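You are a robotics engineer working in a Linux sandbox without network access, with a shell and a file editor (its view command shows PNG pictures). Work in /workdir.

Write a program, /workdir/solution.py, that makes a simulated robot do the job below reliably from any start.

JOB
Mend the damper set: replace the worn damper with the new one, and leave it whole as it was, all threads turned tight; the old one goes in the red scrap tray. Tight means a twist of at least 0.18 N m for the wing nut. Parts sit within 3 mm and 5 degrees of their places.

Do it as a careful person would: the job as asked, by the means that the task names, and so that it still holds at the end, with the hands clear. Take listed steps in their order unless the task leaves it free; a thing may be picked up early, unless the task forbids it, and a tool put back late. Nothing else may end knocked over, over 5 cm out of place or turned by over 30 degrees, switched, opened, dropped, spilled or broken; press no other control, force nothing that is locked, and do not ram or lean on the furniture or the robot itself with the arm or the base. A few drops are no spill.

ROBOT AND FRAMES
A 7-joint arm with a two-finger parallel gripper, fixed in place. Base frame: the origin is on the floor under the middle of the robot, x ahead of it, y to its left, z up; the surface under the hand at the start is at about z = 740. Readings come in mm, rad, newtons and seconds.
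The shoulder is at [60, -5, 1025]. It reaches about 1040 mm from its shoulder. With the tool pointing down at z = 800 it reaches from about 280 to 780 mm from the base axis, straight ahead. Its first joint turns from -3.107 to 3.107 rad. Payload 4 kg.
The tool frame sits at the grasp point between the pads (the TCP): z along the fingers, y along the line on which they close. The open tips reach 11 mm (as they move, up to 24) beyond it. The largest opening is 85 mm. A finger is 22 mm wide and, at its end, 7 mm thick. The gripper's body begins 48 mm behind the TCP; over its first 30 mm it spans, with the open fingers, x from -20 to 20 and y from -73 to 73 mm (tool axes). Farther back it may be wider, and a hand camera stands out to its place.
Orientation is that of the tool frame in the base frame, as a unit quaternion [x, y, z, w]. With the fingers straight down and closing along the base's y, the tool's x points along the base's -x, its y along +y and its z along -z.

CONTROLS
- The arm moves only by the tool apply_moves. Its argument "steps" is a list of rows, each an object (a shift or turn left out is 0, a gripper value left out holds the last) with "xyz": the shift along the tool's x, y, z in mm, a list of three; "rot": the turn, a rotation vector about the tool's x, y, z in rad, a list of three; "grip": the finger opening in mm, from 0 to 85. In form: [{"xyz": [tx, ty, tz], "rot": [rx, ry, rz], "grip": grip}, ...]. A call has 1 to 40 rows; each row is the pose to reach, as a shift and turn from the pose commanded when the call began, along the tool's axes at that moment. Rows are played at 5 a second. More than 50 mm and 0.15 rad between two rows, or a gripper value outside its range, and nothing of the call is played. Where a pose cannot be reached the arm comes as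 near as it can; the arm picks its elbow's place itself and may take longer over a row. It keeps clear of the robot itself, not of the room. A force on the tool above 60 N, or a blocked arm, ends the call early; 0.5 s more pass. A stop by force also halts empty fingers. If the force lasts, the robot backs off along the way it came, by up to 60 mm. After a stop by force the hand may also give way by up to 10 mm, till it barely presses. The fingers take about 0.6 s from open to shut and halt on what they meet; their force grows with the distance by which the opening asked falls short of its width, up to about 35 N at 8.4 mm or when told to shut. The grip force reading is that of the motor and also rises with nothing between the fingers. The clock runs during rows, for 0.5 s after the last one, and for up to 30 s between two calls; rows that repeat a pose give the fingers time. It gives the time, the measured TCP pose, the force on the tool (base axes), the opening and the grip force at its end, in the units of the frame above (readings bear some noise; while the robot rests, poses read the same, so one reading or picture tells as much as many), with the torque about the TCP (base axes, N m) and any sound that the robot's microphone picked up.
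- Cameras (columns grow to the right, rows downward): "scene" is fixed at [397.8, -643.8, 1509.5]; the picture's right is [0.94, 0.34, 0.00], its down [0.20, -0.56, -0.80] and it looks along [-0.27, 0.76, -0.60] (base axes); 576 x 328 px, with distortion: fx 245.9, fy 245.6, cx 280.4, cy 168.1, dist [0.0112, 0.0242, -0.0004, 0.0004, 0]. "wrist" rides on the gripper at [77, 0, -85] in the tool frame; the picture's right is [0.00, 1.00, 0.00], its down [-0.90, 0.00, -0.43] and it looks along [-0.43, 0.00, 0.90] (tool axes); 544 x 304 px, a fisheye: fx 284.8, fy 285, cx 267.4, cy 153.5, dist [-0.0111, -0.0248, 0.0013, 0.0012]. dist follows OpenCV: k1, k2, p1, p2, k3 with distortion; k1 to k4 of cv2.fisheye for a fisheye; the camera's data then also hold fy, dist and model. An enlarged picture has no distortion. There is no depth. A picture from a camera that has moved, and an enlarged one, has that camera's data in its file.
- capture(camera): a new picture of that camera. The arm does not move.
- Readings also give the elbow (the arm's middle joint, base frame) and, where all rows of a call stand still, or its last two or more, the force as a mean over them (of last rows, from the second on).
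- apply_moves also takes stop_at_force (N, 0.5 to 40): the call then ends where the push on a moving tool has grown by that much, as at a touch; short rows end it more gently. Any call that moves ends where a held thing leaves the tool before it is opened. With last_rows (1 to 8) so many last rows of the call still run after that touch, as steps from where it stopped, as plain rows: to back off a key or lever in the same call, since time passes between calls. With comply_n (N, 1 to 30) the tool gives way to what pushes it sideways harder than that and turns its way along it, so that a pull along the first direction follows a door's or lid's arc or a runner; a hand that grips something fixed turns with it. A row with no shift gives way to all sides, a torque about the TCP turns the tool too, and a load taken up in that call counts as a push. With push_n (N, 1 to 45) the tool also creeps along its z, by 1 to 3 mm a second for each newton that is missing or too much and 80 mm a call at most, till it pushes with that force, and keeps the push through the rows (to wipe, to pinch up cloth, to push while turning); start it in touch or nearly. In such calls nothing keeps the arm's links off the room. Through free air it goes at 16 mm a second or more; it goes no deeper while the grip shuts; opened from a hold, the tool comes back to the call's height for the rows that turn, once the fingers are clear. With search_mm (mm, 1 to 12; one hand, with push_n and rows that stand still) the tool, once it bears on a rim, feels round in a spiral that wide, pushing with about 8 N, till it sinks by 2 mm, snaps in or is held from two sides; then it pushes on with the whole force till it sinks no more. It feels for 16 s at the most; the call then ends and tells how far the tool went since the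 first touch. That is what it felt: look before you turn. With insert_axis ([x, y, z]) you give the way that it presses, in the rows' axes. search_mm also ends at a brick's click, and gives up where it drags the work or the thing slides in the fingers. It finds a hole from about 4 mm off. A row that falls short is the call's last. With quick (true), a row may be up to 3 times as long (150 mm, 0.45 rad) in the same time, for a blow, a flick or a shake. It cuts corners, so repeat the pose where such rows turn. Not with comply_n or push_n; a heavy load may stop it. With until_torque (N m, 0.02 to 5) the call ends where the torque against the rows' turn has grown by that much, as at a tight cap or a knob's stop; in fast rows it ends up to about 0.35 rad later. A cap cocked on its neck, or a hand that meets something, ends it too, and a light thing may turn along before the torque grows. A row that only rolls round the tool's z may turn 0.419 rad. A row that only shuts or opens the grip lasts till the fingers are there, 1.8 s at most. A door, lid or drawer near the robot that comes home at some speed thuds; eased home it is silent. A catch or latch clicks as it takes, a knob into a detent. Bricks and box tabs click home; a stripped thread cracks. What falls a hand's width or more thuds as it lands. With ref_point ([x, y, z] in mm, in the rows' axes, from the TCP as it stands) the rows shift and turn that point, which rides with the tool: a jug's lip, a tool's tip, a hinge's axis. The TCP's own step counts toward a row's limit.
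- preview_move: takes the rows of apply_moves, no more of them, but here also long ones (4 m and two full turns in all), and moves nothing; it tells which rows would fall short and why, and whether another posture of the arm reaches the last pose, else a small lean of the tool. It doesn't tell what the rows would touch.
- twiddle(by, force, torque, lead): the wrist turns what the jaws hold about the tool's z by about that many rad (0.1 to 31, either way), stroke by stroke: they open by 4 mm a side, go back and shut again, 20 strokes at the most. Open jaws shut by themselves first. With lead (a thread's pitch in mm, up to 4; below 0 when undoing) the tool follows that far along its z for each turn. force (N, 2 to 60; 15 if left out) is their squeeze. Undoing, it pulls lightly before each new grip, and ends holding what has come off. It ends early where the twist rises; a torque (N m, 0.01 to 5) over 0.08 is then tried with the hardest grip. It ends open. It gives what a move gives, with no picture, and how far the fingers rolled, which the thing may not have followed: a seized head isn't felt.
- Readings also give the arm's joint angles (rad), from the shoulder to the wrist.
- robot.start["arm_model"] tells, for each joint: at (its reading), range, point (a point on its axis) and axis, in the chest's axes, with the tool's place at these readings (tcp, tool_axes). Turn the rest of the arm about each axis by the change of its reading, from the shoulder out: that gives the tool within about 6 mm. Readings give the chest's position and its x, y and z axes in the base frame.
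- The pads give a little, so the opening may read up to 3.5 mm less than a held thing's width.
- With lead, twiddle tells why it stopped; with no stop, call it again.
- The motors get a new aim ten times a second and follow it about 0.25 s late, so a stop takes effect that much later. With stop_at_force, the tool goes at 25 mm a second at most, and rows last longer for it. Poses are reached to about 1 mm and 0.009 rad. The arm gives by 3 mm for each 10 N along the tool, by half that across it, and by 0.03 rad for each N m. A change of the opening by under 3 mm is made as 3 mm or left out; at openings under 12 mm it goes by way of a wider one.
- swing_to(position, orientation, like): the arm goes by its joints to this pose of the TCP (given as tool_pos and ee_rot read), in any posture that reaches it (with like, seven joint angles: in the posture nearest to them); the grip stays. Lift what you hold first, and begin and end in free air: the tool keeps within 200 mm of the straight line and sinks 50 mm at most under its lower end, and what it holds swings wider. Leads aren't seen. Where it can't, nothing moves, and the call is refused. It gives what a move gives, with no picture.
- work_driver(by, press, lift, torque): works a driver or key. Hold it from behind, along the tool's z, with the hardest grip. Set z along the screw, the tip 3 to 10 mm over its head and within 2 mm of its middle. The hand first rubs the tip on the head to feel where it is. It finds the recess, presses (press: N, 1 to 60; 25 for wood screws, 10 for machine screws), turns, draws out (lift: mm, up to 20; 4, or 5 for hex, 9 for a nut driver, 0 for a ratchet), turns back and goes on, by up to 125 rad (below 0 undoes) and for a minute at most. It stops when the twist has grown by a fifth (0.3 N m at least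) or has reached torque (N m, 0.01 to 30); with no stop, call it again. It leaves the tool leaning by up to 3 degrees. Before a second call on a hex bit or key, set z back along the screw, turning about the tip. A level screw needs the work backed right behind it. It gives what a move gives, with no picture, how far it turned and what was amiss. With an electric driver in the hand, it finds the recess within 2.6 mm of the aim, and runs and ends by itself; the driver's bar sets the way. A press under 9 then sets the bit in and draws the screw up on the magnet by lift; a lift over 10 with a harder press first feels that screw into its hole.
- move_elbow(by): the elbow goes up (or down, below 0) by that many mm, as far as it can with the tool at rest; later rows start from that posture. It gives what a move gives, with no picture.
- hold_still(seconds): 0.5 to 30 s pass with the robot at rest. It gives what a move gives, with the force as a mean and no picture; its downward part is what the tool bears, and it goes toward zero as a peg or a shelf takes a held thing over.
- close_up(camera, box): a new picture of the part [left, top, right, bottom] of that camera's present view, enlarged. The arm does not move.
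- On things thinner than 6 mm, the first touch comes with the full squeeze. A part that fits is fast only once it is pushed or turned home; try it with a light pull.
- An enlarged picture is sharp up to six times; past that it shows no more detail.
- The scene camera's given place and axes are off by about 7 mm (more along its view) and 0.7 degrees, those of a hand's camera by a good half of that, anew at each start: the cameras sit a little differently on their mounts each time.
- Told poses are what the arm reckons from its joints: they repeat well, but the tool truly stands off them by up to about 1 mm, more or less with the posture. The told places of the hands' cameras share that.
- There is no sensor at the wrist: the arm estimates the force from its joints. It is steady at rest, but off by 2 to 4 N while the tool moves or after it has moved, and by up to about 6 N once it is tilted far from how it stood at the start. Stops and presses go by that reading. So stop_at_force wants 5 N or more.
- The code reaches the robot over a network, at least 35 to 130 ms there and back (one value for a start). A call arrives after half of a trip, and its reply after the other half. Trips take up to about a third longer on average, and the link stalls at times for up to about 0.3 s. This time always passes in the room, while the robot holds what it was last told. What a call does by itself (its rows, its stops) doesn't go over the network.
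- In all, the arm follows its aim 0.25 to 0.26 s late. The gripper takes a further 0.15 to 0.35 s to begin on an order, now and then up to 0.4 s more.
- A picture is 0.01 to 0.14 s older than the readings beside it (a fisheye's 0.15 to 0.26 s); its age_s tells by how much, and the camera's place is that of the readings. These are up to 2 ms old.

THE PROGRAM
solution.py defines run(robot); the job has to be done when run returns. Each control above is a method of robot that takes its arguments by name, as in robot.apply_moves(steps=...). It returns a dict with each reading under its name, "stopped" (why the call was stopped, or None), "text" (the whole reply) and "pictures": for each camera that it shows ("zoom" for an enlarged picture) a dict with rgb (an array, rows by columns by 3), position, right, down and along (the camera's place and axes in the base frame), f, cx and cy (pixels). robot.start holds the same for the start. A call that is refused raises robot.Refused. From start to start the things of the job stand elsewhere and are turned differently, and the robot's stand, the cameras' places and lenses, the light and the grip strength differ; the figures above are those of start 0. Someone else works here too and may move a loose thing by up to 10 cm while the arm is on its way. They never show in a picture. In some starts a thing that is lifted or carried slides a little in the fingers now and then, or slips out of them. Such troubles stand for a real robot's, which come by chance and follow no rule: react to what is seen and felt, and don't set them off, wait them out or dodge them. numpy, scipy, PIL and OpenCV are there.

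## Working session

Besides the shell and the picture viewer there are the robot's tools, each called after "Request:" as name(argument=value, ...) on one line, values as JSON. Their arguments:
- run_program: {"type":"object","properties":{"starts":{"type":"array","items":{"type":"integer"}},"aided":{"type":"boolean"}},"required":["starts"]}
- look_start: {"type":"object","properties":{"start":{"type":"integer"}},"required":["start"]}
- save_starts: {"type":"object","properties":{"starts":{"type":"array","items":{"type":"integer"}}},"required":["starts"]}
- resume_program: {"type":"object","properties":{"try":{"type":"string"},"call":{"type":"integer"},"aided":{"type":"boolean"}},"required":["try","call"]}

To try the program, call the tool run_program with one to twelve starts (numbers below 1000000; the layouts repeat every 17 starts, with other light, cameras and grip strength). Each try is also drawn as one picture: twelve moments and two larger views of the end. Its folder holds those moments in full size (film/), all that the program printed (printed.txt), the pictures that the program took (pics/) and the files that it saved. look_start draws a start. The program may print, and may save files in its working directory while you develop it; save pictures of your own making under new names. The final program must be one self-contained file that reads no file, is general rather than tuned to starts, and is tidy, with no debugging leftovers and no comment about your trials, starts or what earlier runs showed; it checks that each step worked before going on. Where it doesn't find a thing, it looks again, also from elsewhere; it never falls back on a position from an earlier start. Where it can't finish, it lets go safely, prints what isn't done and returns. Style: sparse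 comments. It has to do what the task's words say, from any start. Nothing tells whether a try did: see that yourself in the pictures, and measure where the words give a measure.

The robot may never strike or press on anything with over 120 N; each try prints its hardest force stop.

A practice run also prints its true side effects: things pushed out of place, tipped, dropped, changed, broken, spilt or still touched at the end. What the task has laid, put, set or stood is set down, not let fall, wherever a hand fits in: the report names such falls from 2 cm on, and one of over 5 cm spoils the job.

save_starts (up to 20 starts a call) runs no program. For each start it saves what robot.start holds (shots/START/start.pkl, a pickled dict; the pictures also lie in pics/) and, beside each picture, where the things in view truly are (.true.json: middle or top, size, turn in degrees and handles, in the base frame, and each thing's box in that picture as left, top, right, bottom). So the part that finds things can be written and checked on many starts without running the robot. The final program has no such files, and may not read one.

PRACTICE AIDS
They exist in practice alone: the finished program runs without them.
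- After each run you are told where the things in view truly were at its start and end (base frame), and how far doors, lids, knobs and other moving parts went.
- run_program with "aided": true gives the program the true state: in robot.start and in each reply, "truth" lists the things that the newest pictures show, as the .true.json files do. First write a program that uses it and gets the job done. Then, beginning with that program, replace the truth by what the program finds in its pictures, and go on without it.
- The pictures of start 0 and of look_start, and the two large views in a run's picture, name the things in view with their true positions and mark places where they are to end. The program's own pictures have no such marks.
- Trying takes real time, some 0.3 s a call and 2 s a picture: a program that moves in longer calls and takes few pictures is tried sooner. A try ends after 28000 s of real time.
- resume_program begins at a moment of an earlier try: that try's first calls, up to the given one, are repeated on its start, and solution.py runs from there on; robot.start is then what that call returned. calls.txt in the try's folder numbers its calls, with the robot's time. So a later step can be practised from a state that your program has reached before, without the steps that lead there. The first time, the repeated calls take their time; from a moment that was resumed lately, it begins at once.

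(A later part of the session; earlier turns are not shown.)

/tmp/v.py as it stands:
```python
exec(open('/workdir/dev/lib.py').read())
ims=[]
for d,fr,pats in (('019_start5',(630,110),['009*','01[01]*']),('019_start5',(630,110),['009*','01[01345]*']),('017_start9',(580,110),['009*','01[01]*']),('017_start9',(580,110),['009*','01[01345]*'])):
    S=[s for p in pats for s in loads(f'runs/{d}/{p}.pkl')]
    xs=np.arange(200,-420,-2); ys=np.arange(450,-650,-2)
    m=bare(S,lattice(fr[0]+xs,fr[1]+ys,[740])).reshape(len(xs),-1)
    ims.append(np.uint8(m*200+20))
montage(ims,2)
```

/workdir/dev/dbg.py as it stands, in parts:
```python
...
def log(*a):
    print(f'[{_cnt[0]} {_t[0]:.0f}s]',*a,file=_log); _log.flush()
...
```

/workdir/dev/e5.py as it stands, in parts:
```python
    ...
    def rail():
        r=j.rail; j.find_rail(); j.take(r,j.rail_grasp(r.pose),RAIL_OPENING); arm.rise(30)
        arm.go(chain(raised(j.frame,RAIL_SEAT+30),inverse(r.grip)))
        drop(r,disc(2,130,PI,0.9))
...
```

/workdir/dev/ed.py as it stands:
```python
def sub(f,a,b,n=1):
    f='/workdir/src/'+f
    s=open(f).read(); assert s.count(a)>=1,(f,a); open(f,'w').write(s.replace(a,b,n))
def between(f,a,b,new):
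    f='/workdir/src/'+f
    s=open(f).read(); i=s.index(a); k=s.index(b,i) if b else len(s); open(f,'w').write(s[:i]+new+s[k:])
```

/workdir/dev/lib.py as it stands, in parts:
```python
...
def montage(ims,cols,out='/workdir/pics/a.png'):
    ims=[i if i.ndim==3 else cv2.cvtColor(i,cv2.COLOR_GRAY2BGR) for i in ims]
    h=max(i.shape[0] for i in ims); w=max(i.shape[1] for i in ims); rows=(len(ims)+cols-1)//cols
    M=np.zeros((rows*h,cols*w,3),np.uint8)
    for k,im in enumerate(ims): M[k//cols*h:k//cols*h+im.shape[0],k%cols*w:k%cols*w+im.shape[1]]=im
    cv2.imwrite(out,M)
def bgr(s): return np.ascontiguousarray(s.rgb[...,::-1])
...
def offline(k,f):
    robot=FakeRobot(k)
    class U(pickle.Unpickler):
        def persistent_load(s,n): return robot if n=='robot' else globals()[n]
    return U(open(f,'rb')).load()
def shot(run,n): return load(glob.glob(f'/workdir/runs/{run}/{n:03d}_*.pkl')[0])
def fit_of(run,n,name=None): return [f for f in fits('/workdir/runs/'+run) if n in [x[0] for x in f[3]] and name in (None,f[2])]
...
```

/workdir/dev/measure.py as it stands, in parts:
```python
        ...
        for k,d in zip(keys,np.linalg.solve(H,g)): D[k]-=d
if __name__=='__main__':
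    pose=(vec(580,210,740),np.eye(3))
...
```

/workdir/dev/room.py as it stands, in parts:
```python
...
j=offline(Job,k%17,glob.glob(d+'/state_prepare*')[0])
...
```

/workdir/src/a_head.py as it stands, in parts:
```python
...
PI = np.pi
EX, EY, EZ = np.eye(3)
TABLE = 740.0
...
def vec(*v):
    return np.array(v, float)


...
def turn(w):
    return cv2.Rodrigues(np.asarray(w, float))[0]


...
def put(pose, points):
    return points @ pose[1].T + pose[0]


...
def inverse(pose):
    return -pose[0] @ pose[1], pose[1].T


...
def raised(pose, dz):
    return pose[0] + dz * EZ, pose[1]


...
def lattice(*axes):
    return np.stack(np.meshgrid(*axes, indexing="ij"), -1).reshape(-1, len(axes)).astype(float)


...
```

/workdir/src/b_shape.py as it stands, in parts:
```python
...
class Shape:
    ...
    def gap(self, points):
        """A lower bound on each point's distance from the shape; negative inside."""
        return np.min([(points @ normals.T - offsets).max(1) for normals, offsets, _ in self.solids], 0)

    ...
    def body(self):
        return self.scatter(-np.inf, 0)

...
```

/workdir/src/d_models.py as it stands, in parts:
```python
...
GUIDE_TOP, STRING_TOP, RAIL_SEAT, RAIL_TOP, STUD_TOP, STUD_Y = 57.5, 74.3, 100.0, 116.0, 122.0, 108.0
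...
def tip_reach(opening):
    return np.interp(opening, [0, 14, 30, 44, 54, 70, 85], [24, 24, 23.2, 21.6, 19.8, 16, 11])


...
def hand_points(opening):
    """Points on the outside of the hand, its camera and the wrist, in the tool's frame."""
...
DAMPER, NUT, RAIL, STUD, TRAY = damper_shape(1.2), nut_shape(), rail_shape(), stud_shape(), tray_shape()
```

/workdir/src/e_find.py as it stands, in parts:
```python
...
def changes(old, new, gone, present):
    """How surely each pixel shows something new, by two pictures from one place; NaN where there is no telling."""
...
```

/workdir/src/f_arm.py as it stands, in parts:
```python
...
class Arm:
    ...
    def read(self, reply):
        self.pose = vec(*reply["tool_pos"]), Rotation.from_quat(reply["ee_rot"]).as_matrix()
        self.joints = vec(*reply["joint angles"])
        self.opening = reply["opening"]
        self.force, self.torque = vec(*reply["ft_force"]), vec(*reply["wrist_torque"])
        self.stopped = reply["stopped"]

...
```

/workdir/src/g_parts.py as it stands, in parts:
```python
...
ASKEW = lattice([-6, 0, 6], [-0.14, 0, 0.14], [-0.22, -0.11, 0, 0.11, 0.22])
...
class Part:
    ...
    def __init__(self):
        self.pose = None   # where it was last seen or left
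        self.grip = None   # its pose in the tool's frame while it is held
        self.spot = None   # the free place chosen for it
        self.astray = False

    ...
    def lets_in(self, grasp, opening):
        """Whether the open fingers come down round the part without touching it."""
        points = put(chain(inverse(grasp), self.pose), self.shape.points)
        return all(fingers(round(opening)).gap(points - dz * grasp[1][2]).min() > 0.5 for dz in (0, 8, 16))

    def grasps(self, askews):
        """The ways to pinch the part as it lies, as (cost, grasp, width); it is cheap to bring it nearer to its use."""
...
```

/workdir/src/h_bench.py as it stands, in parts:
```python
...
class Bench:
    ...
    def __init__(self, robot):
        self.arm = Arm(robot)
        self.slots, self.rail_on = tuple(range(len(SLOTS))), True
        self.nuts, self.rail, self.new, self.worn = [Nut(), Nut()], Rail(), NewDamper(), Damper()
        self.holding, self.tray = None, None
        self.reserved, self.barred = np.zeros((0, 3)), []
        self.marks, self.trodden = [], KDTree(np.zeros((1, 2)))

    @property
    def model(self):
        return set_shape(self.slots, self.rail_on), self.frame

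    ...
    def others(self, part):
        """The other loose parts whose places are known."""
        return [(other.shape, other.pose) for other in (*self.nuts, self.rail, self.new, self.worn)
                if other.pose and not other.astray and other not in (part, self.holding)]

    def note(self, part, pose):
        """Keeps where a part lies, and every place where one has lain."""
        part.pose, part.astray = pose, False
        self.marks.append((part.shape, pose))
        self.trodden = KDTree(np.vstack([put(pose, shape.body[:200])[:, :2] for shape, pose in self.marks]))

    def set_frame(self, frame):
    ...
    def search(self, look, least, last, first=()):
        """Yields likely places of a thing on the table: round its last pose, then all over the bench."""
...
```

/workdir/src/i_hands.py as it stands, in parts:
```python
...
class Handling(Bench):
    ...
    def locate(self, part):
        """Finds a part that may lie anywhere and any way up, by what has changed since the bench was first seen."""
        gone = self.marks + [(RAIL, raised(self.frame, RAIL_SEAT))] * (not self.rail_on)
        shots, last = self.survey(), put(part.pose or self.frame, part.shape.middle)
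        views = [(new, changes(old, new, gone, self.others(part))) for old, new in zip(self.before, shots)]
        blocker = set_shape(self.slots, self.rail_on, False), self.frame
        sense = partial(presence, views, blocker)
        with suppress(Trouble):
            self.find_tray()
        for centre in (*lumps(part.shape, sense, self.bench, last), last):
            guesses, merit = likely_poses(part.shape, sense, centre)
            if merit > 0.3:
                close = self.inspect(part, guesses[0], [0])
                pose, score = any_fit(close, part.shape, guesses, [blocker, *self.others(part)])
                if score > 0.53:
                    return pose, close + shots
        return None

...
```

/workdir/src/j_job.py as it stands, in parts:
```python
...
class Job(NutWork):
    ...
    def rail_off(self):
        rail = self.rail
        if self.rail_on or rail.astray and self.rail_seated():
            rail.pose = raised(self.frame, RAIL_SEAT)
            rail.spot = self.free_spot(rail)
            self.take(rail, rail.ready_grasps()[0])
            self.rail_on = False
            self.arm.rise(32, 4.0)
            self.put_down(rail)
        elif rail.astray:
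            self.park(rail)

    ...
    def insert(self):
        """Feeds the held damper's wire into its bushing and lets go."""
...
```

```bash
cd /workdir; for k in 34 35 36 37 38 39; do echo == $k; grep 'DROP\|TROUBLE\|LOCATED\|left the' runs/037_start$k/log.txt | grep -v 'attempt<run' | cut -c1-150 | head -24; done
```

```text
== 34
[0 0s] DROPS ['worn_out', 'rail_back', 'nut_off0']
[274 461s] TROUBLE check_hold<f<play<go a part slipped out of the fingers
[345 576s] LOCATED wing nut [566.4  -7.1 741.2] up[0. 0. 1.] hd178
[563 906s] DROP worn_out worn damper [  0. -11.  88.] 54.0 play<line<rise<draw_out<worn_out<attempt
[563 906s] NOT DROPPED
[563 906s] TROUBLE f<play<line<rise x
[652 1043s] LOCATED worn damper [321.7 303.5 747.4] up[-0.01 -1.   -0.01] hd57
[770 1228s] TROUBLE check_hold<f<play<go a part slipped out of the fingers
[825 1320s] LOCATED rail [522.3 200.2 831.5] up[ 0.02 -0.   -1.  ] hd170
[911 1453s] LOCATED rail [324.2 351.7 737. ] up[0.18 0.   0.98] hd-177
[1006 1612s] LOCATED rail [343.2 357.4 756.6] up[ 0.23 -0.   -0.97] hd-178
[1109 1778s] LOCATED rail [316.4 357.2 750.6] up[1.   0.   0.01] hd157
[1192 1908s] LOCATED rail [332.6 358.3 741.7] up[ 0.02 -0.    1.  ] hd1
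== 35
[0 0s] DROPS ['rail_back', 'nut_off0', 'new_in']
[272 425s] TROUBLE check_hold<f<play<line a part slipped out of the fingers
[298 463s] STOP spin<unscrew<nut_off stopped in row 6: the held thing left the tool; the commanded pose is now the measured one
[298 463s] spin 3.55 2.18 p [ 151.8 -581.   888.4] err [-0.01 -0.86  0.03] [0.07 0.09 0.  ] F [-0.2 -1.7  0.5] T [0.3  0.17 0.27] g 0.0 q [-1.59  0.82
[300 465s] TROUBLE check_hold<play<line<rise a part slipped out of the fingers
[358 555s] LOCATED wing nut [ 111.1 -494.7  746.9] up[0.49 0.82 0.29] hd26
[373 584s] TROUBLE reach_for<take<pick_up<lay_ready the fingers do not get round the wing nut
[398 622s] TROUBLE reach_for<take<pick_up<lay_ready the fingers do not get round the wing nut
[425 664s] TROUBLE reach_for<take<pick_up<lay_ready the fingers do not get round the wing nut
[667 1034s] STOP play<line<go stopped in row 9: the held thing left the tool; the commanded pose is now the measured one
[667 1034s] TROUBLE check_hold<play<line<go a part slipped out of the fingers
[718 1119s] LOCATED new damper [ 413.4 -274.9  746.7] up[ 0.   -1.   -0.01] hd141
[746 1180s] TROUBLE check_hold<f<play<go a part slipped out of the fingers
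[803 1267s] LOCATED new damper [ 384.6 -318.7  746.7] up[ 0.   -1.   -0.01] hd149
[872 1380s] TROUBLE check_hold<f<play<go a part slipped out of the fingers
[923 1466s] LOCATED rail [ 183.  -530.5  823.7] up[0.98 0.22 0.  ] hd-178
[997 1576s] LOCATED rail None
[997 1576s] TROUBLE find<lay_ready<fetch<rail_back the rail is nowhere to be seen
[1041 1665s] LOCATED rail None
[1041 1665s] TROUBLE find<lay_ready<fetch<rail_back the rail is nowhere to be seen
[1084 1753s] LOCATED rail None
[1084 1753s] TROUBLE find<lay_ready<fetch<rail_back the rail is nowhere to be seen
[1124 1838s] LOCATED rail None
[1124 1838s] TROUBLE find<lay_ready<fetch<rail_back the rail is nowhere to be seen
== 36
[0 0s] DROPS ['nut_on0', 'nut_on1', 'new_in']
[530 831s] TROUBLE check_hold<f<play<go a part slipped out of the fingers
[584 910s] LOCATED new damper [616.3  52.1 767.2] up[ 0. -0. -1.] hd-106
[805 1242s] TROUBLE check_hold<f<play<line a part slipped out of the fingers
[861 1326s] LOCATED wing nut [713.3 -13.8 751.9] up[-0.    0.85 -0.52] hd67
[914 1408s] STOP grip<close_on<take stopped in row 1: the held thing left the tool; the commanded pose is now the measured one
[914 1408s] shut p [503.   -8.7 765.5] err [ 0.09 -0.23 -0.06] [-0.2  -0.15 -0.24] F [-2.2 -0.6 -0.6] T [ 0.33 -0.04  0.05] g 0.0 q [-0.37  1.01  0.1 
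[916 1411s] TROUBLE close_on<take<pick_up<lay_ready the fingers miss the wing nut
[974 1494s] LOCATED wing nut [496.1  25.2 747.3] up[ 0.34  0.94 -0.01] hd50
[1062 1628s] LOCATED wing nut [495.5  12.5 740.9] up[-0.01  0.    1.  ] hd22
[1193 1844s] TROUBLE check_hold<f<play<go a part slipped out of the fingers
[1253 1940s] LOCATED wing nut [645.3 358.6 755.7] up[-0.    0.86 -0.52] hd63
[1257 1957s] TROUBLE pick_up<lay_ready<fetch<nut_on there is no room to take the wing nut
[1270 1986s] TROUBLE pick_up<lay_ready<fetch<nut_on there is no room to take the wing nut
[1284 2017s] TROUBLE pick_up<lay_ready<fetch<nut_on there is no room to take the wing nut
[1298 2047s] TROUBLE pick_up<lay_ready<fetch<nut_on there is no room to take the wing nut
[1314 2079s] TROUBLE pick_up<lay_ready<fetch<nut_on there is no room to take the wing nut
[1328 2109s] TROUBLE pick_up<lay_ready<fetch<nut_on there is no room to take the wing nut
== 37
[0 0s] DROPS ['new_in', 'nut_on0', 'rail_off']
[88 143s] TROUBLE reach_for<take<pick_up<lay_ready the new damper is not where it was
[515 824s] STOP play<line<go stopped in row 9: the held thing left the tool; the commanded pose is now the measured one
[515 824s] TROUBLE check_hold<play<line<go a part slipped out of the fingers
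[579 926s] LOCATED worn damper [648.3 394.5 751.1] up[-0.01 -1.   -0.  ] hd61
[648 1038s] TROUBLE check_hold<f<play<go a part slipped out of the fingers
[702 1121s] LOCATED new damper [641.7 164.5 824.2] up[ 0.54 -0.43  0.72] hd2
[706 1144s] TROUBLE pick_up<lay_ready<fetch<new_in there is no room to take the new damper
[866 1471s] LOCATED new damper None
[866 1471s] TROUBLE find<lay_ready<fetch<new_in the new damper is nowhere to be seen
[1027 1787s] LOCATED new damper None
[1027 1787s] TROUBLE find<lay_ready<fetch<new_in the new damper is nowhere to be seen
[1188 2117s] LOCATED new damper None
[1188 2117s] TROUBLE find<lay_ready<fetch<new_in the new damper is nowhere to be seen
[1339 2424s] LOCATED new damper None
[1339 2424s] TROUBLE find<lay_ready<fetch<new_in the new damper is nowhere to be seen
[1498 2740s] LOCATED new damper None
[1498 2740s] TROUBLE find<lay_ready<fetch<new_in the new damper is nowhere to be seen
== 38
[0 0s] DROPS ['nut_off1', 'worn_out', 'nut_off0']
[300 473s] TROUBLE check_hold<f<play<line a part slipped out of the fingers
[454 716s] TROUBLE check_hold<f<play<line a part slipped out of the fingers
[571 874s] DROP worn_out worn damper [  0. -11.  98.] 0.0 play<line<rise<draw_out<worn_out<attempt
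[571 874s] TROUBLE check_hold<f<play<line a part slipped out of the fingers
[655 998s] STOP play<line<go stopped in row 9: the held thing left the tool; the commanded pose is now the measured one
[655 998s] TROUBLE check_hold<play<line<go a part slipped out of the fingers
[712 1090s] LOCATED new damper [-177.9 -387.2  753.3] up[-0.    0.74 -0.67] hd70
[913 1399s] LOCATED wing nut [ -50.3 -445.   741. ] up[0. 0. 1.] hd99
[1074 1683s] LOCATED wing nut [ 248.9 -449.9  740.7] up[0. 0. 1.] hd133
== 39
[0 0s] DROPS ['worn_out', 'nut_on0', 'nut_off0']
[279 440s] TROUBLE check_hold<f<play<go a part slipped out of the fingers
[336 522s] LOCATED wing nut [579.6 -52.2 741. ] up[0.01 0.   1.  ] hd-124
[596 927s] TROUBLE check_hold<f<play<go a part slipped out of the fingers
[657 1017s] LOCATED worn damper [447.7 408.8 753.3] up[-0.01  0.74 -0.67] hd21
[843 1302s] TROUBLE check_hold<f<play<line a part slipped out of the fingers
[901 1393s] LOCATED wing nut [576.9 -51.2 741.3] up[-0.  0.  1.] hd86
[1016 1598s] TROUBLE reach_for<take<fetch<nut_on the wing nut is not where it was
[1073 1688s] LOCATED wing nut [376.4 383.8 741.1] up[ 0.01 -0.    1.  ] hd-120
```

```bash
cd /workdir; grep -A24 'DROP worn_out' runs/037_start39/log.txt | cut -c1-260; echo; grep -A40 '^\[515 824s\] STOP' runs/037_start37/log.txt | grep -v scan | head -24 | cut -c1-220
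```

```text
[596 927s] DROP worn_out worn damper [-109.  238.  203.] 0.0 play<go<lay<worn_out<attempt<run
[596 927s] TROUBLE check_hold<f<play<go a part slipped out of the fingers
[596 927s] TROUBLE attempt<run<run a part slipped out of the fingers
[597 928s] let go worn damper [519.1 349.1 946.3] up[ 0.01 -0.94  0.35] hd34
[601 934s] go view<view<search p [582.4 340.4 960.4] err [ 0.67  0.42 -1.4 ] [ 0.07  0.16 -0.29] F [ 1.4 -0.9 -0.7] T [-0.02  0.18  0.12] g 84.7 q [ 0.79  0.6   0.14  1.4   0.25  0.84 -0.83] 
[603 934s]   scan search<find_tray<worn_out 81 [(0.94, array([523., 337.])), (0.33, array([591., 349.])), (0.27, array([455., 321.]))]
[606 937s]   scan find_tray<worn_out<attempt 82 [(0.95, array([524., 334.]))]
[612 948s]   fit best:see_in_slot<worn_out<attempt DAMPER [83, 84] 0.52 [629.4  99.6 844.3] up[-0.   -0.07  1.  ] hd-0
[612 948s]   colour gold 0.31
[612 948s]   colour gold 0.75
[612 948s]   TRUE slot new damper [338.0, -329.0, 751.0] -126.0 90
[612 948s]   TRUE slot worn damper [441.0, 428.0, 764.0] 111.0 132
[623 969s] go view<view<survey p [580.2 -81.3 962. ] err [-1.16 -1.29  0.2 ] [ 0.23  0.16 -0.49] F [ 1.2 -0.1  0. ] T [ 0.04  0.02 -0.1 ] g 84.7 q [-0.39  0.36 -0.24  1.81  0.02  0.57  0.15] 
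[643 990s]   scan search<find_tray<locate 93 [(0.94, array([523., 337.])), (0.33, array([591., 349.])), (0.27, array([455., 321.]))]
[646 992s]   scan find_tray<locate<find 94 [(0.95, array([524., 334.]))]
[646 992s]   likely [450. 406. 767.] 0.59 [444.9 417.3 757.5] up[ 0.01 -0.39  0.92] hd-159
[657 1017s]   fit best:any_fit<locate<find DAMPER [95, 96, 97] 0.42 [447.1 409.9 753. ] up[-0.04  0.64 -0.77] hd20
[657 1017s]   fit best:any_fit<locate<find DAMPER [95, 96, 97] 0.7 [447.7 408.8 753.3] up[-0.01  0.74 -0.67] hd21
[657 1017s]   fit best:any_fit<locate<find DAMPER [95, 96, 97] 0.71 [447.7 408.8 753.3] up[-0.01  0.74 -0.67] hd21
[657 1017s] LOCATED worn damper [447.7 408.8 753.3] up[-0.01  0.74 -0.67] hd21
[657 1017s] found worn damper [447.7 408.8 753.3] up[-0.01  0.74 -0.67] hd21
[657 1017s]   TRUE  worn damper [441.0, 428.0, 764.0] 111.0 132
[663 1045s]   fit reach_for<take<pick_up DAMPER [98] 0.86 [448.4 408.5 753.2] up[-0.    0.75 -0.66] hd21 d [ 0.7 -0.3 -0.1] [-0.3 -0.3 -0. ]
[665 1048s] lower reach_for<take<pick_up left 0.0 p [448.1 408.2 763.4] err [-0.31 -0.29 -0.67] [ 0.02 -0.22  0.04] F [ 1.5 -1.4  0.8] T [ 0.21  0.33 -0.16] g 66.1 q [ 0.72  0.92 -0.15  1.4   0.16  0.84  1.02] 
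[668 1051s] shut p [448.2 408.4 764.2] err [-0.21 -0.09  0.13] [-0.3   0.14  0.04] F [ 1.  -0.6 -0.1] T [ 0.08  0.17 -0.24] g 54.0 q [ 0.72  0.92 -0.16  1.39  0.16  0.86  1.02] 

[515 824s] STOP play<line<go stopped in row 9: the held thing left the tool; the commanded pose is now the measured one
[515 824s] TROUBLE check_hold<play<line<go a part slipped out of the fingers
[515 824s] TROUBLE attempt<run<run a part slipped out of the fingers
[516 826s] let go worn damper [649.3 399.4 776.9] up[-0.   -0.94  0.35] hd56
[531 846s]   fit best:see_in_slot<worn_out<attempt DAMPER [68, 69] 0.49 [680.3 149.9 848.6] up[-0.   -0.08  1.  ] hd0
[531 846s]   TRUE slot new damper [425.0, 260.0, 751.0] -50.0 90
[531 846s]   TRUE slot worn damper [668.0, 384.0, 755.0] -34.0 90
[567 896s]   likely [652. 392. 759.] 0.69 [646.5 399.2 747.1] up[-0.05  0.95  0.32] hd-114
[579 926s]   fit best:any_fit<locate<find DAMPER [80, 81, 82] 0.68 [648.3 394.5 751.1] up[-0.01 -1.   -0.  ] hd61
[579 926s]   fit best:any_fit<locate<find DAMPER [80, 81, 82] 0.68 [648.3 394.5 751.1] up[-0.01 -1.   -0.  ] hd61
[579 926s] LOCATED worn damper [648.3 394.5 751.1] up[-0.01 -1.   -0.  ] hd61
[579 926s] found worn damper [648.3 394.5 751.1] up[-0.01 -1.   -0.  ] hd61
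[579 926s]   TRUE  worn damper [668.0, 384.0, 755.0] -34.0 90
[586 951s]   fit reach_for<take<pick_up DAMPER [83] 0.88 [648.1 394.9 751. ] up[-0. -1. -0.] hd61 d [-0.1  0.4 -0.1] [ 0.1 -0.3 -0.2]
[588 954s] lower reach_for<take<pick_up left 0.0 p [645.4 396.5 765.5] err [-0.97  0.5  -0.29] [-0.07  0.49  0.04] F [0.1 1.3 1.1] T [-0.14  0.13 -0.06] g 66.6 q [ 0.6   1.22 -0.18  0.68  0.31  1.22  1.88] 
[591 957s] shut p [647.2 395.8 765.7] err [ 0.83 -0.2  -0.09] [ 0.21 -0.29 -0.02] F [-0.7  0.7  0. ] T [-0.11  0.07 -0.09] g 54.1 q [ 0.6   1.21 -0.17  0.7   0.32  1.19  1.87] 
[592 958s] hold take<pick_up<worn_out worn damper 54.1 tool z [ 0.12 -0.07 -0.99]
[595 960s]   fit look_in_hand<lay<worn_out DAMPER [84] 0.88 [ 0.4  0.  14.7] up[ 0.    0.99 -0.14] hd90 d [-0.2  0.5 -0. ] [-0.1 -0.2 -0.1]
[595 960s] way worn damper [643.9 398.8 750.5] up[ 0. -1. -0.] hd68 tool z [ 0.13 -0.05 -0.99]
[598 962s]   fit look_in_hand<lay<worn_out DAMPER [85] 0.91 [ 0.4  0.1 14.8] up[-0.01  0.99 -0.13] hd90 d [-0.   0.1  0.1] [-0.3 -0.4 -0. ]
[600 968s] STOP play<line<lower stopped in row 20: the force on the tool changed by as much as was asked; the commanded pose now lies on the row's line, as far along as the tool got
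[602 969s] lower lay<worn_out<attempt left 6.5 p [643.4 399.4 765.7] err [-0.3 -0.3  0. ] [-0.02 -0.11  0.  ] F [-0.9  0.4  1.6] T [-0.01 -0.01 -0.13] g 54.1 q [ 0.59  1.21 -0.2   0.71  0.33  1.19  1.97] 
[604 972s] let go worn damper [644.8 398.8 751. ] up[ 0. -1. -0.] hd68
[615 985s]   colour red 0.01
```

```bash
cd /workdir; grep -A200 'DROP rail_back' runs/037_start35/log.txt | grep -v 'scan\|^.\{10,16\} go ' | head -40 | cut -c1-240
```

```text
[872 1380s] DROP rail_back rail [-17. -61. 156.] 0.0 play<go<rail_back<attempt<run<run
[872 1380s] TROUBLE check_hold<f<play<go a part slipped out of the fingers
[872 1380s] TROUBLE attempt<run<run a part slipped out of the fingers
[881 1393s]   fit best:rail_seated<rail_back<attempt RAIL [135, 136] 0.35 [ 260.  -580.2  839.5] up[-0. -0.  1.] hd-90
[881 1393s] rail seated False
[913 1436s]   likely [ 200. -528.  807.] 0.54 [ 182.9 -528.8  821.8] up[-0.82 -0.21  0.53] hd74
[923 1466s]   fit best:any_fit<locate<find RAIL [147, 148, 149] 0.81 [ 183.  -530.5  823.7] up[0.98 0.22 0.  ] hd-178
[923 1466s]   fit best:any_fit<locate<find RAIL [147, 148, 149] 0.81 [ 183.  -530.5  823.7] up[-0.98 -0.22  0.01] hd3
[923 1466s] LOCATED rail [ 183.  -530.5  823.7] up[0.98 0.22 0.  ] hd-178
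[923 1466s] found rail [ 183.  -530.5  823.7] up[0.98 0.22 0.  ] hd-178
[923 1466s]   TRUE  damper rail [183.0, -522.0, 822.0] -179.0 90
[926 1477s] spot rail [ 260. -400.  740.] [-180.    0.    0.]
[931 1486s]   fit reach_for<take<pick_up RAIL [151] 0.75 [ 182.2 -530.5  823.7] up[0.98 0.22 0.  ] hd-179 d [-0.7  0.  -0. ] [-0.2 -0.   0.1]
[933 1488s] lower reach_for<take<pick_up left 0.0 p [ 134.8 -516.5  837.6] err [ 0.3  -0.33  0.64] [ 0.06  0.22 -0.18] F [-0.2  1.3  2.2] T [0.   0.08 0.26] g 27.5 q [-1.67  0.64  0.04  1.89 -1.    0.6  -0.65] 
[936 1491s] shut p [ 134.  -517.3  838. ] err [-0.5  -1.13  1.04] [-0.05 -0.16 -0.27] F [-0.3  1.7  3.1] T [-0.28  0.06  0.17] g 17.7 q [-1.68  0.64  0.04  1.89 -1.01  0.6  -0.64] 
[937 1492s] hold take<pick_up<lay_ready rail 17.7 tool z [ 0.42 -0.29 -0.86]
[940 1495s]   fit look_in_hand<lay<put_down RAIL [152] 0.34 [-37.   -3.2  36.5] up[-0.93  0.23 -0.29] hd-130 d [ 0.1  0.2 -0. ] [0.4 0.7 0.4]
[940 1495s]   fit best:look_in_hand<lay<put_down RAIL [152] 0.56 [-38.7  -3.   25.6] up[-0.96  0.03 -0.29] hd-98
[940 1495s] way rail [ 259.8 -395.1  748.6] up[0.56 0.   0.83] hd90 tool z [-0.02 -0.62 -0.78]
[945 1507s]   fit look_in_hand<lay<put_down RAIL [153] 0.57 [-38.8  -2.7  25.6] up[-0.96  0.02 -0.29] hd-98 d [-0.   0.3  0. ] [ 0.1 -0.2 -0. ]
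[945 1507s]   fit best:look_in_hand<lay<put_down RAIL [153] 0.56 [-38.8  -2.5  25.3] up[-0.96  0.02 -0.29] hd-97
[947 1513s] STOP play<line<lower stopped in row 19: the force on the tool changed by as much as was asked; the commanded pose now lies on the row's line, as far along as the tool got
[949 1515s] lower lay<put_down<lay_ready left 7.3 p [ 298.5 -384.3  772.6] err [ 0.   0.4 -0.3] [ 0.11 -0.05 -0.47] F [-0.5 -0.3 -0.5] T [-0.36  0.29  0.44] g 16.3 q [-0.71  0.77 -0.07  2.31  2.09  0.67 -1.47] 
[964 1535s]   fit best:glance<find<lay_ready RAIL [154, 155] 0.14 [ 258.4 -396.   747.9] up[ 0.56 -0.02  0.83] hd91
[997 1576s]   likely [  56. -492.  783.] 0.26 [  87.9 -526.9  828.4] up[0.8  0.55 0.24] hd-148
[997 1576s]   likely [ 328. -420.  759.] 0.25 [ 272.5 -431.1  804.5] up[-0.31  0.56  0.77] hd108
[997 1576s]   likely [ 288. -572.  815.] 0.2 [ 283.6 -590.5  806.5] up[-1.    0.07 -0.04] hd-141
[997 1576s]   likely [ 132. -532.  795.] 0.29 [ 104.7 -501.1  847. ] up[0.08 0.62 0.78] hd-79
[997 1576s]   likely [ -20. -532.  779.] 0.24 [  52.4 -511.5  830. ] up[ 0.33 -0.61 -0.73] hd-89
[997 1576s]   likely [ 258. -400.  756.] 0.26 [ 267.2 -417.7  738.1] up[-0.58  0.07  0.81] hd-86
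[997 1576s] LOCATED rail None
[997 1576s] TROUBLE find<lay_ready<fetch<rail_back the rail is nowhere to be seen
[997 1576s] TROUBLE attempt<run<run the rail is nowhere to be seen
[1005 1621s]   fit best:glance<find<lay_ready RAIL [166, 167] 0.16 [ 258.1 -396.1  747.9] up[ 0.57 -0.02  0.82] hd91
[1041 1665s]   likely [  56. -492.  783.] 0.26 [  88.1 -524.7  831. ] up[0.83 0.54 0.12] hd-163
[1041 1665s]   likely [ 328. -420.  759.] 0.25 [ 263.3 -430.9  790.9] up[ 0.82 -0.33 -0.47] hd61
[1041 1665s]   likely [ 276. -572.  815.] 0.21 [ 248.3 -571.4  801.9] up[-0.98 -0.03  0.21] hd-97
[1041 1665s]   likely [ 132. -532.  791.] 0.27 [  98.  -503.3  839.4] up[-0.1   0.62  0.78] hd-75
[1041 1665s]   likely [ -20. -532.  779.] 0.23 [  20.7 -581.9  803.7] up[ 0.96 -0.18  0.2 ] hd25
[1041 1665s]   likely [ 258. -400.  756.] 0.26 [ 260.3 -401.4  746.1] up[-1.   -0.01  0.03] hd-106
```

```bash
cd /workdir; cat dev/v.py; grep 'LOCATED new damper \[\|any_fit' runs/037_start37/log.txt | sed -n 5,9p | cut -c1-200;  grep 'any_fit' runs/037_start36/log.txt | tail -2 | cut -c1-200; python - <<'EOF'
import sys; sys.path.insert(0,'/workdir/dev')
from lib import *
import re
def last(run,key):
    l=[x for x in open(f'/workdir/runs/{run}/log.txt') if key in x]
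    return l
a=[x for x in last('037_start37','any_fit') if '[702' in x][-1]; b=last('037_start36','any_fit')[-1]
na=eval(re.search(r'DAMPER (\[.*?\])',a).group(1)); nb=eval(re.search(r'NUT (\[.*?\])',b).group(1))
ims=[cv2.resize(bgr(shot('037_start37',n)),(400,400)) for n in na]+[cv2.resize(bgr(shot('037_start36',n)),(400,400)) for n in nb]+[cv2.resize(bgr(shot('037_start35',n)),(400,400)) for n in (152,154,155)]
montage(ims,3)
EOF
```

```text
exec(open('/workdir/dev/lib.py').read())
run=sys.argv[1]; cols=int(sys.argv[2]); nos=list(map(int,sys.argv[3:]))
F=fits('/workdir/runs/'+run)
ims=[]
for n in nos:
    s=load(glob.glob(f'/workdir/runs/{run}/{n:03d}_*.pkl')[0]); im=bgr(s)
    k=600/max(im.shape[:2]); im=cv2.resize(im,None,fx=k,fy=k,interpolation=cv2.INTER_AREA if k<1 else cv2.INTER_CUBIC)
    cv2.putText(im,str(n),(5,20),0,0.7,(0,255,255),2); ims.append(im)
montage(ims,cols)
[702 1121s]   fit best:any_fit<locate<find DAMPER [106, 107, 108] 0.69 [641.7 164.5 824.2] up[ 0.54 -0.43  0.72] hd2
[702 1121s] LOCATED new damper [641.7 164.5 824.2] up[ 0.54 -0.43  0.72] hd2
[827 1331s]   fit best:any_fit<locate<find DAMPER [140, 141, 142] 0.28 [691.  165.9 821.2] up[-0.97  0.04  0.24] hd-165
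[827 1331s]   fit best:any_fit<locate<find DAMPER [140, 141, 142] 0.25 [690.4 166.4 819.8] up[ 0.97 -0.05  0.23] hd14
[836 1360s]   fit best:any_fit<locate<find DAMPER [143, 144, 145] 0.27 [688.2 208.7 807.1] up[-0.19 -0.13 -0.97] hd93
[1253 1940s]   fit best:any_fit<locate<find NUT [187, 188, 189] 0.77 [645.3 358.6 755.7] up[ 0.   -0.86 -0.52] hd-117
[1253 1940s]   fit best:any_fit<locate<find NUT [187, 188, 189] 0.77 [645.3 358.6 755.7] up[-0.    0.86 -0.52] hd63
```

View /workdir/pics/a.png

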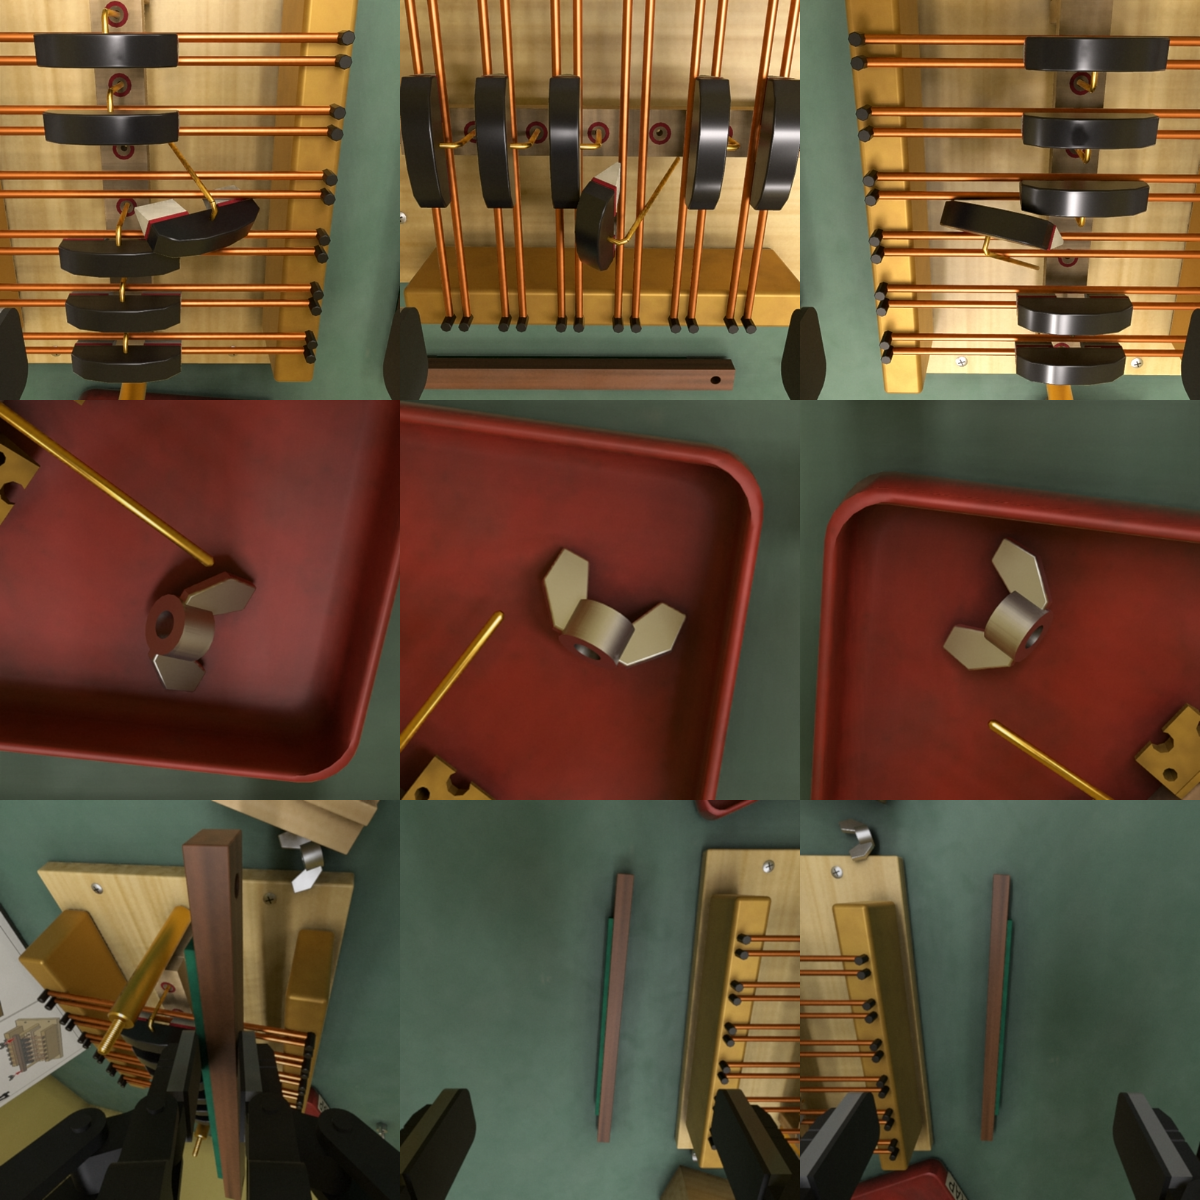

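```bash
cd /workdir; ls runs/037_start35/ | sed -n 150,168p | tr '\n' ' '; ls runs/037_start35/state*; ls shots | tr '\n' ' '; python - <<'EOF'
import sys; sys.path.insert(0,'/workdir/dev')
from lib import *
job=offline(1,glob.glob('/workdir/runs/037_start35/state_new_in*')[0])
job.rail.astray=True
laid=(vec(259.8,-395.1,748.6), turn(PI/2*EZ)@turn(-0.6*EY))
print(laid[1][2])
job.note(job.rail,laid)
gone=job.marks+[(RAIL,raised(job.frame,RAIL_SEAT))]
shots=[shot('037_start35',n) for n in range(156,164)]
ims=[]
for o,n in zip(job.before,shots):
    c=changes(o,n,gone,job.others(job.rail))
    im=bgr(n).copy(); im[np.isnan(c)]=im[np.isnan(c)]//2+np.uint8([100,0,0]); m=np.nan_to_num(c)[...,None]; im=np.uint8(im*(1-m)+m*np.array([0,255,255]))
    ims.append(im)
montage(ims,2)
EOF
```

```text
150_looks_bare.pkl 151_reach_for.pkl 152_look_in_hand.pkl 153_look_in_hand.pkl 154_look_round.pkl 155_look_round.pkl 156_survey.pkl 157_survey.pkl 158_survey.pkl 159_survey.pkl 160_survey.pkl 161_survey.pkl 162_survey.pkl 163_survey.pkl 164_search.pkl 165_find_tray.pkl 166_look_round.pkl 167_look_round.pkl 168_survey.pkl runs/037_start35/state_new_in_845.pickle
runs/037_start35/state_nut_off0_425.pickle
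runs/037_start35/state_nut_off1_543.pickle
runs/037_start35/state_prepare_55.pickle
runs/037_start35/state_rail_off_578.pickle
runs/037_start35/state_ready_damper_166.pickle
runs/037_start35/state_worn_out_631.pickle
0 1 10 1000 11 12 123456 13 14 15 16 17 18 19 2 20 21 22 23 24 25 26 27 28 29 3 30 31 32 33 4 5 5000 6 7 8 9 [0.56 0.   0.83]
```

View /workdir/pics/a.png

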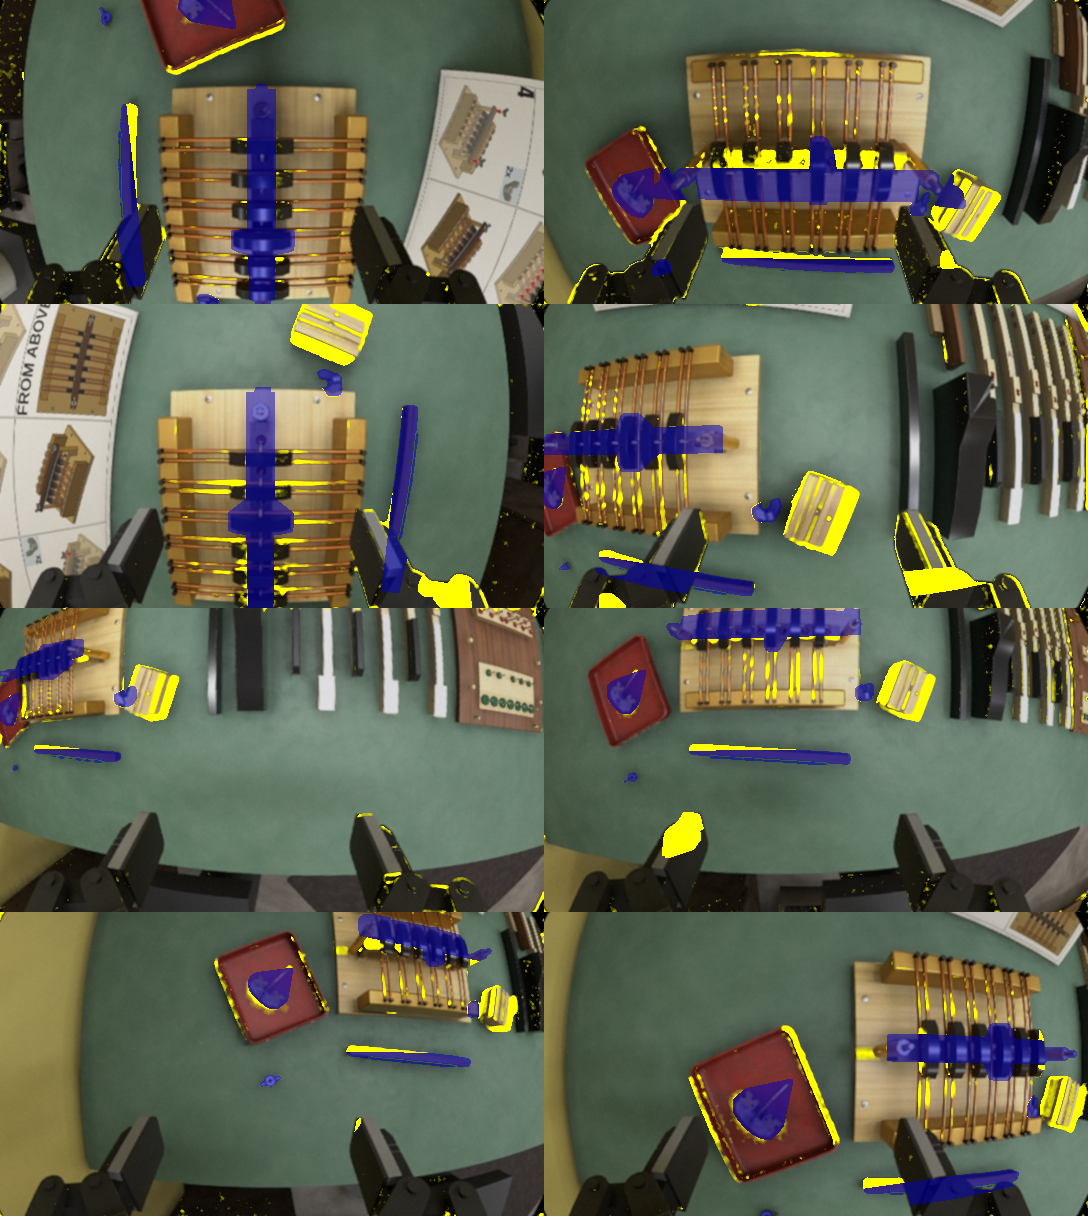

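```bash
cd /workdir; python - <<'EOF'
import sys; sys.path.insert(0,'dev')
from ed import *
sub('g_parts.py',"""        self.pose = None   # where it was last seen or left
""","""        self.first = None  # where it was first seen
        self.pose = None   # where it was last seen or left
""")
sub('h_bench.py',"""        self.marks, self.trodden = [], KDTree(np.zeros((1, 2)))
""","""        self.trodden = KDTree(np.zeros((1, 2)))
""")
sub('h_bench.py',"""        self.holding, self.tray = None, None
""","""        self.parts = *self.nuts, self.rail, self.new, self.worn
        self.holding, self.tray = None, None
""")
sub('h_bench.py',"""for other in (*self.nuts, self.rail, self.new, self.worn)
                if other.pose""","""for other in self.parts
                if other.pose""")
sub('h_bench.py',"""        part.pose, part.astray = pose, False
        self.marks.append((part.shape, pose))
        self.trodden = KDTree(np.vstack([put(pose, shape.body[:200])[:, :2] for shape, pose in self.marks]))
""","""        part.first, part.pose, part.astray = part.first or pose, pose, False
        self.trodden = KDTree(np.vstack([self.trodden.data, put(pose, part.shape.body[:200])[:, :2]]))
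""")
sub('i_hands.py',"""        gone = self.marks + [(RAIL, raised(self.frame, RAIL_SEAT))] * (not self.rail_on)
""","""        gone = [(other.shape, other.first) for other in self.parts if other.first]
""")
sub('j_job.py',"""            rail.pose = raised(self.frame, RAIL_SEAT)
            rail.spot""","""            self.note(rail, raised(self.frame, RAIL_SEAT))
            rail.spot""")
EOF
cat > dev/t_room.py <<'EOF'
exec(open('/workdir/dev/lib.py').read())
from collections import Counter
def why(self,part,pose,opening):
    ease, wrist = self.arm.model.ease(pose), put(inverse(self.bench), self.arm.model.wrist(pose))
    local = hand_points(round(opening))
    points, margin = put(pose, local), 0.8 + 0.045 * (tip_reach(opening) - local[:, 2])
    h=points[:,2]-TABLE
    return dict(ease=ease-.03, table=(h-margin+1).min(), wrist=min(570-abs(wrist[1]+100),160-wrist[0]),
      others=min([(s.gap(put(inverse(f),points))-margin-6).min() for s,f in self.others(part)]+[99]),
      bulk=(self.bulk[0].gap(put(inverse(self.frame),points))-margin).min(), tray=(TRAY.gap(put(inverse(self.tray),points))-margin).min())
def upg(job):
    job.parts=(*job.nuts,job.rail,job.new,job.worn)
    for p in job.parts: p.first=getattr(p,'first',None)
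    return job
def case(run,k,st,get,n):
    job=upg(offline(k,glob.glob(f'/workdir/runs/{run}/state_{st}*')[0])); part=get(job)
    f=[f for f in fit_of(run,n) if 'any_fit' in f[1]][-1]; job.note(part,f[4][0]); return job,part
if __name__=='__main__':
  for a in (('037_start36',2,'nut_on0',lambda j:j.nuts[1],187),('037_start37',3,'worn_out',lambda j:j.new,106)):
    job,part=case(*a)
    for play in (12,5):
        G=list(part.grasps(np.vstack([lattice([0],part.leans,[0]),ASKEW])))
        L=[g for g in G if part.lets_in(g[1],g[2]+play)]
        W=[(min(w.values()),w,g) for g in L for w in [why(job,part,g[1],g[2]+play)]]
        W.sort(key=lambda x:-x[0]); print(a[0],play,len(G),len(L),Counter(g[2] for g in L))
        for m,w,g in W[:4]: print('  ',g[2],round(g[0],1),g[1][1][:,2],{k:round(float(v),1) for k,v in w.items()})
EOF
python dev/t_room.py
```

```text
037_start36 12 3992 3992 Counter({31.6: 3992})
   31.6 5.6 [-0.44  0.07 -0.9 ] {'ease': -0.8, 'table': 1.6, 'wrist': 46.5, 'others': 3.6, 'bulk': 1.1, 'tray': -2.8}
   31.6 5.6 [-0.44  0.07 -0.9 ] {'ease': -0.8, 'table': 1.6, 'wrist': 46.5, 'others': 3.6, 'bulk': 1.1, 'tray': -2.8}
   31.6 7.7 [-0.38  0.04 -0.92] {'ease': -0.7, 'table': 1.6, 'wrist': 64.9, 'others': 3.7, 'bulk': 4.2, 'tray': -2.9}
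   31.6 7.7 [-0.38  0.04 -0.92] {'ease': -0.7, 'table': 1.6, 'wrist': 64.9, 'others': 3.7, 'bulk': 4.2, 'tray': -2.9}
037_start36 5 3992 3880 Counter({31.6: 3880})
   31.6 7.6 [-0.2  -0.05 -0.98] {'ease': -0.3, 'table': 1.7, 'wrist': 118.1, 'others': 1.1, 'bulk': 14.2, 'tray': -3.4}
   31.6 7.6 [-0.2  -0.05 -0.98] {'ease': -0.3, 'table': 1.7, 'wrist': 118.1, 'others': 1.1, 'bulk': 14.2, 'tray': -3.4}
   31.6 7.6 [-0.2  -0.05 -0.98] {'ease': -0.3, 'table': 1.7, 'wrist': 117.3, 'others': 1.8, 'bulk': 13.4, 'tray': -3.7}
   31.6 7.6 [-0.2  -0.05 -0.98] {'ease': -0.3, 'table': 1.7, 'wrist': 117.3, 'others': 1.8, 'bulk': 13.4, 'tray': -3.7}
037_start37 12 15064 3560 Counter({54.0: 2004, 11.4: 1556})
   11.4 3.1 [ 0.81 -0.31 -0.5 ] {'ease': 0.4, 'table': 69.0, 'wrist': 361.6, 'others': 46.0, 'bulk': -8.0, 'tray': 80.0}
   11.4 3.1 [ 0.81 -0.31 -0.5 ] {'ease': 0.4, 'table': 83.5, 'wrist': 361.6, 'others': 67.5, 'bulk': -8.0, 'tray': 80.0}
   11.4 2.8 [ 0.77 -0.32 -0.55] {'ease': 0.5, 'table': 77.1, 'wrist': 357.0, 'others': 54.1, 'bulk': -8.0, 'tray': 79.5}
   11.4 2.8 [ 0.77 -0.32 -0.55] {'ease': 0.5, 'table': 83.5, 'wrist': 357.0, 'others': 74.6, 'bulk': -8.0, 'tray': 79.5}
037_start37 5 15064 56 Counter({54.0: 56})
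   54.0 -0.1 [ 0.27  0.84 -0.47] {'ease': -0.1, 'table': 64.7, 'wrist': 288.3, 'others': 52.2, 'bulk': -11.7, 'tray': 152.4}
   54.0 -0.1 [ 0.27  0.84 -0.47] {'ease': 0.8, 'table': 54.0, 'wrist': 288.3, 'others': 52.2, 'bulk': -11.7, 'tray': 152.4}
   54.0 0.2 [ 0.3   0.8  -0.52] {'ease': -0.1, 'table': 64.4, 'wrist': 298.6, 'others': 55.2, 'bulk': -12.0, 'tray': 152.0}
   54.0 0.2 [ 0.3   0.8  -0.52] {'ease': 0.7, 'table': 61.2, 'wrist': 298.6, 'others': 54.4, 'bulk': -12.0, 'tray': 152.0}
```

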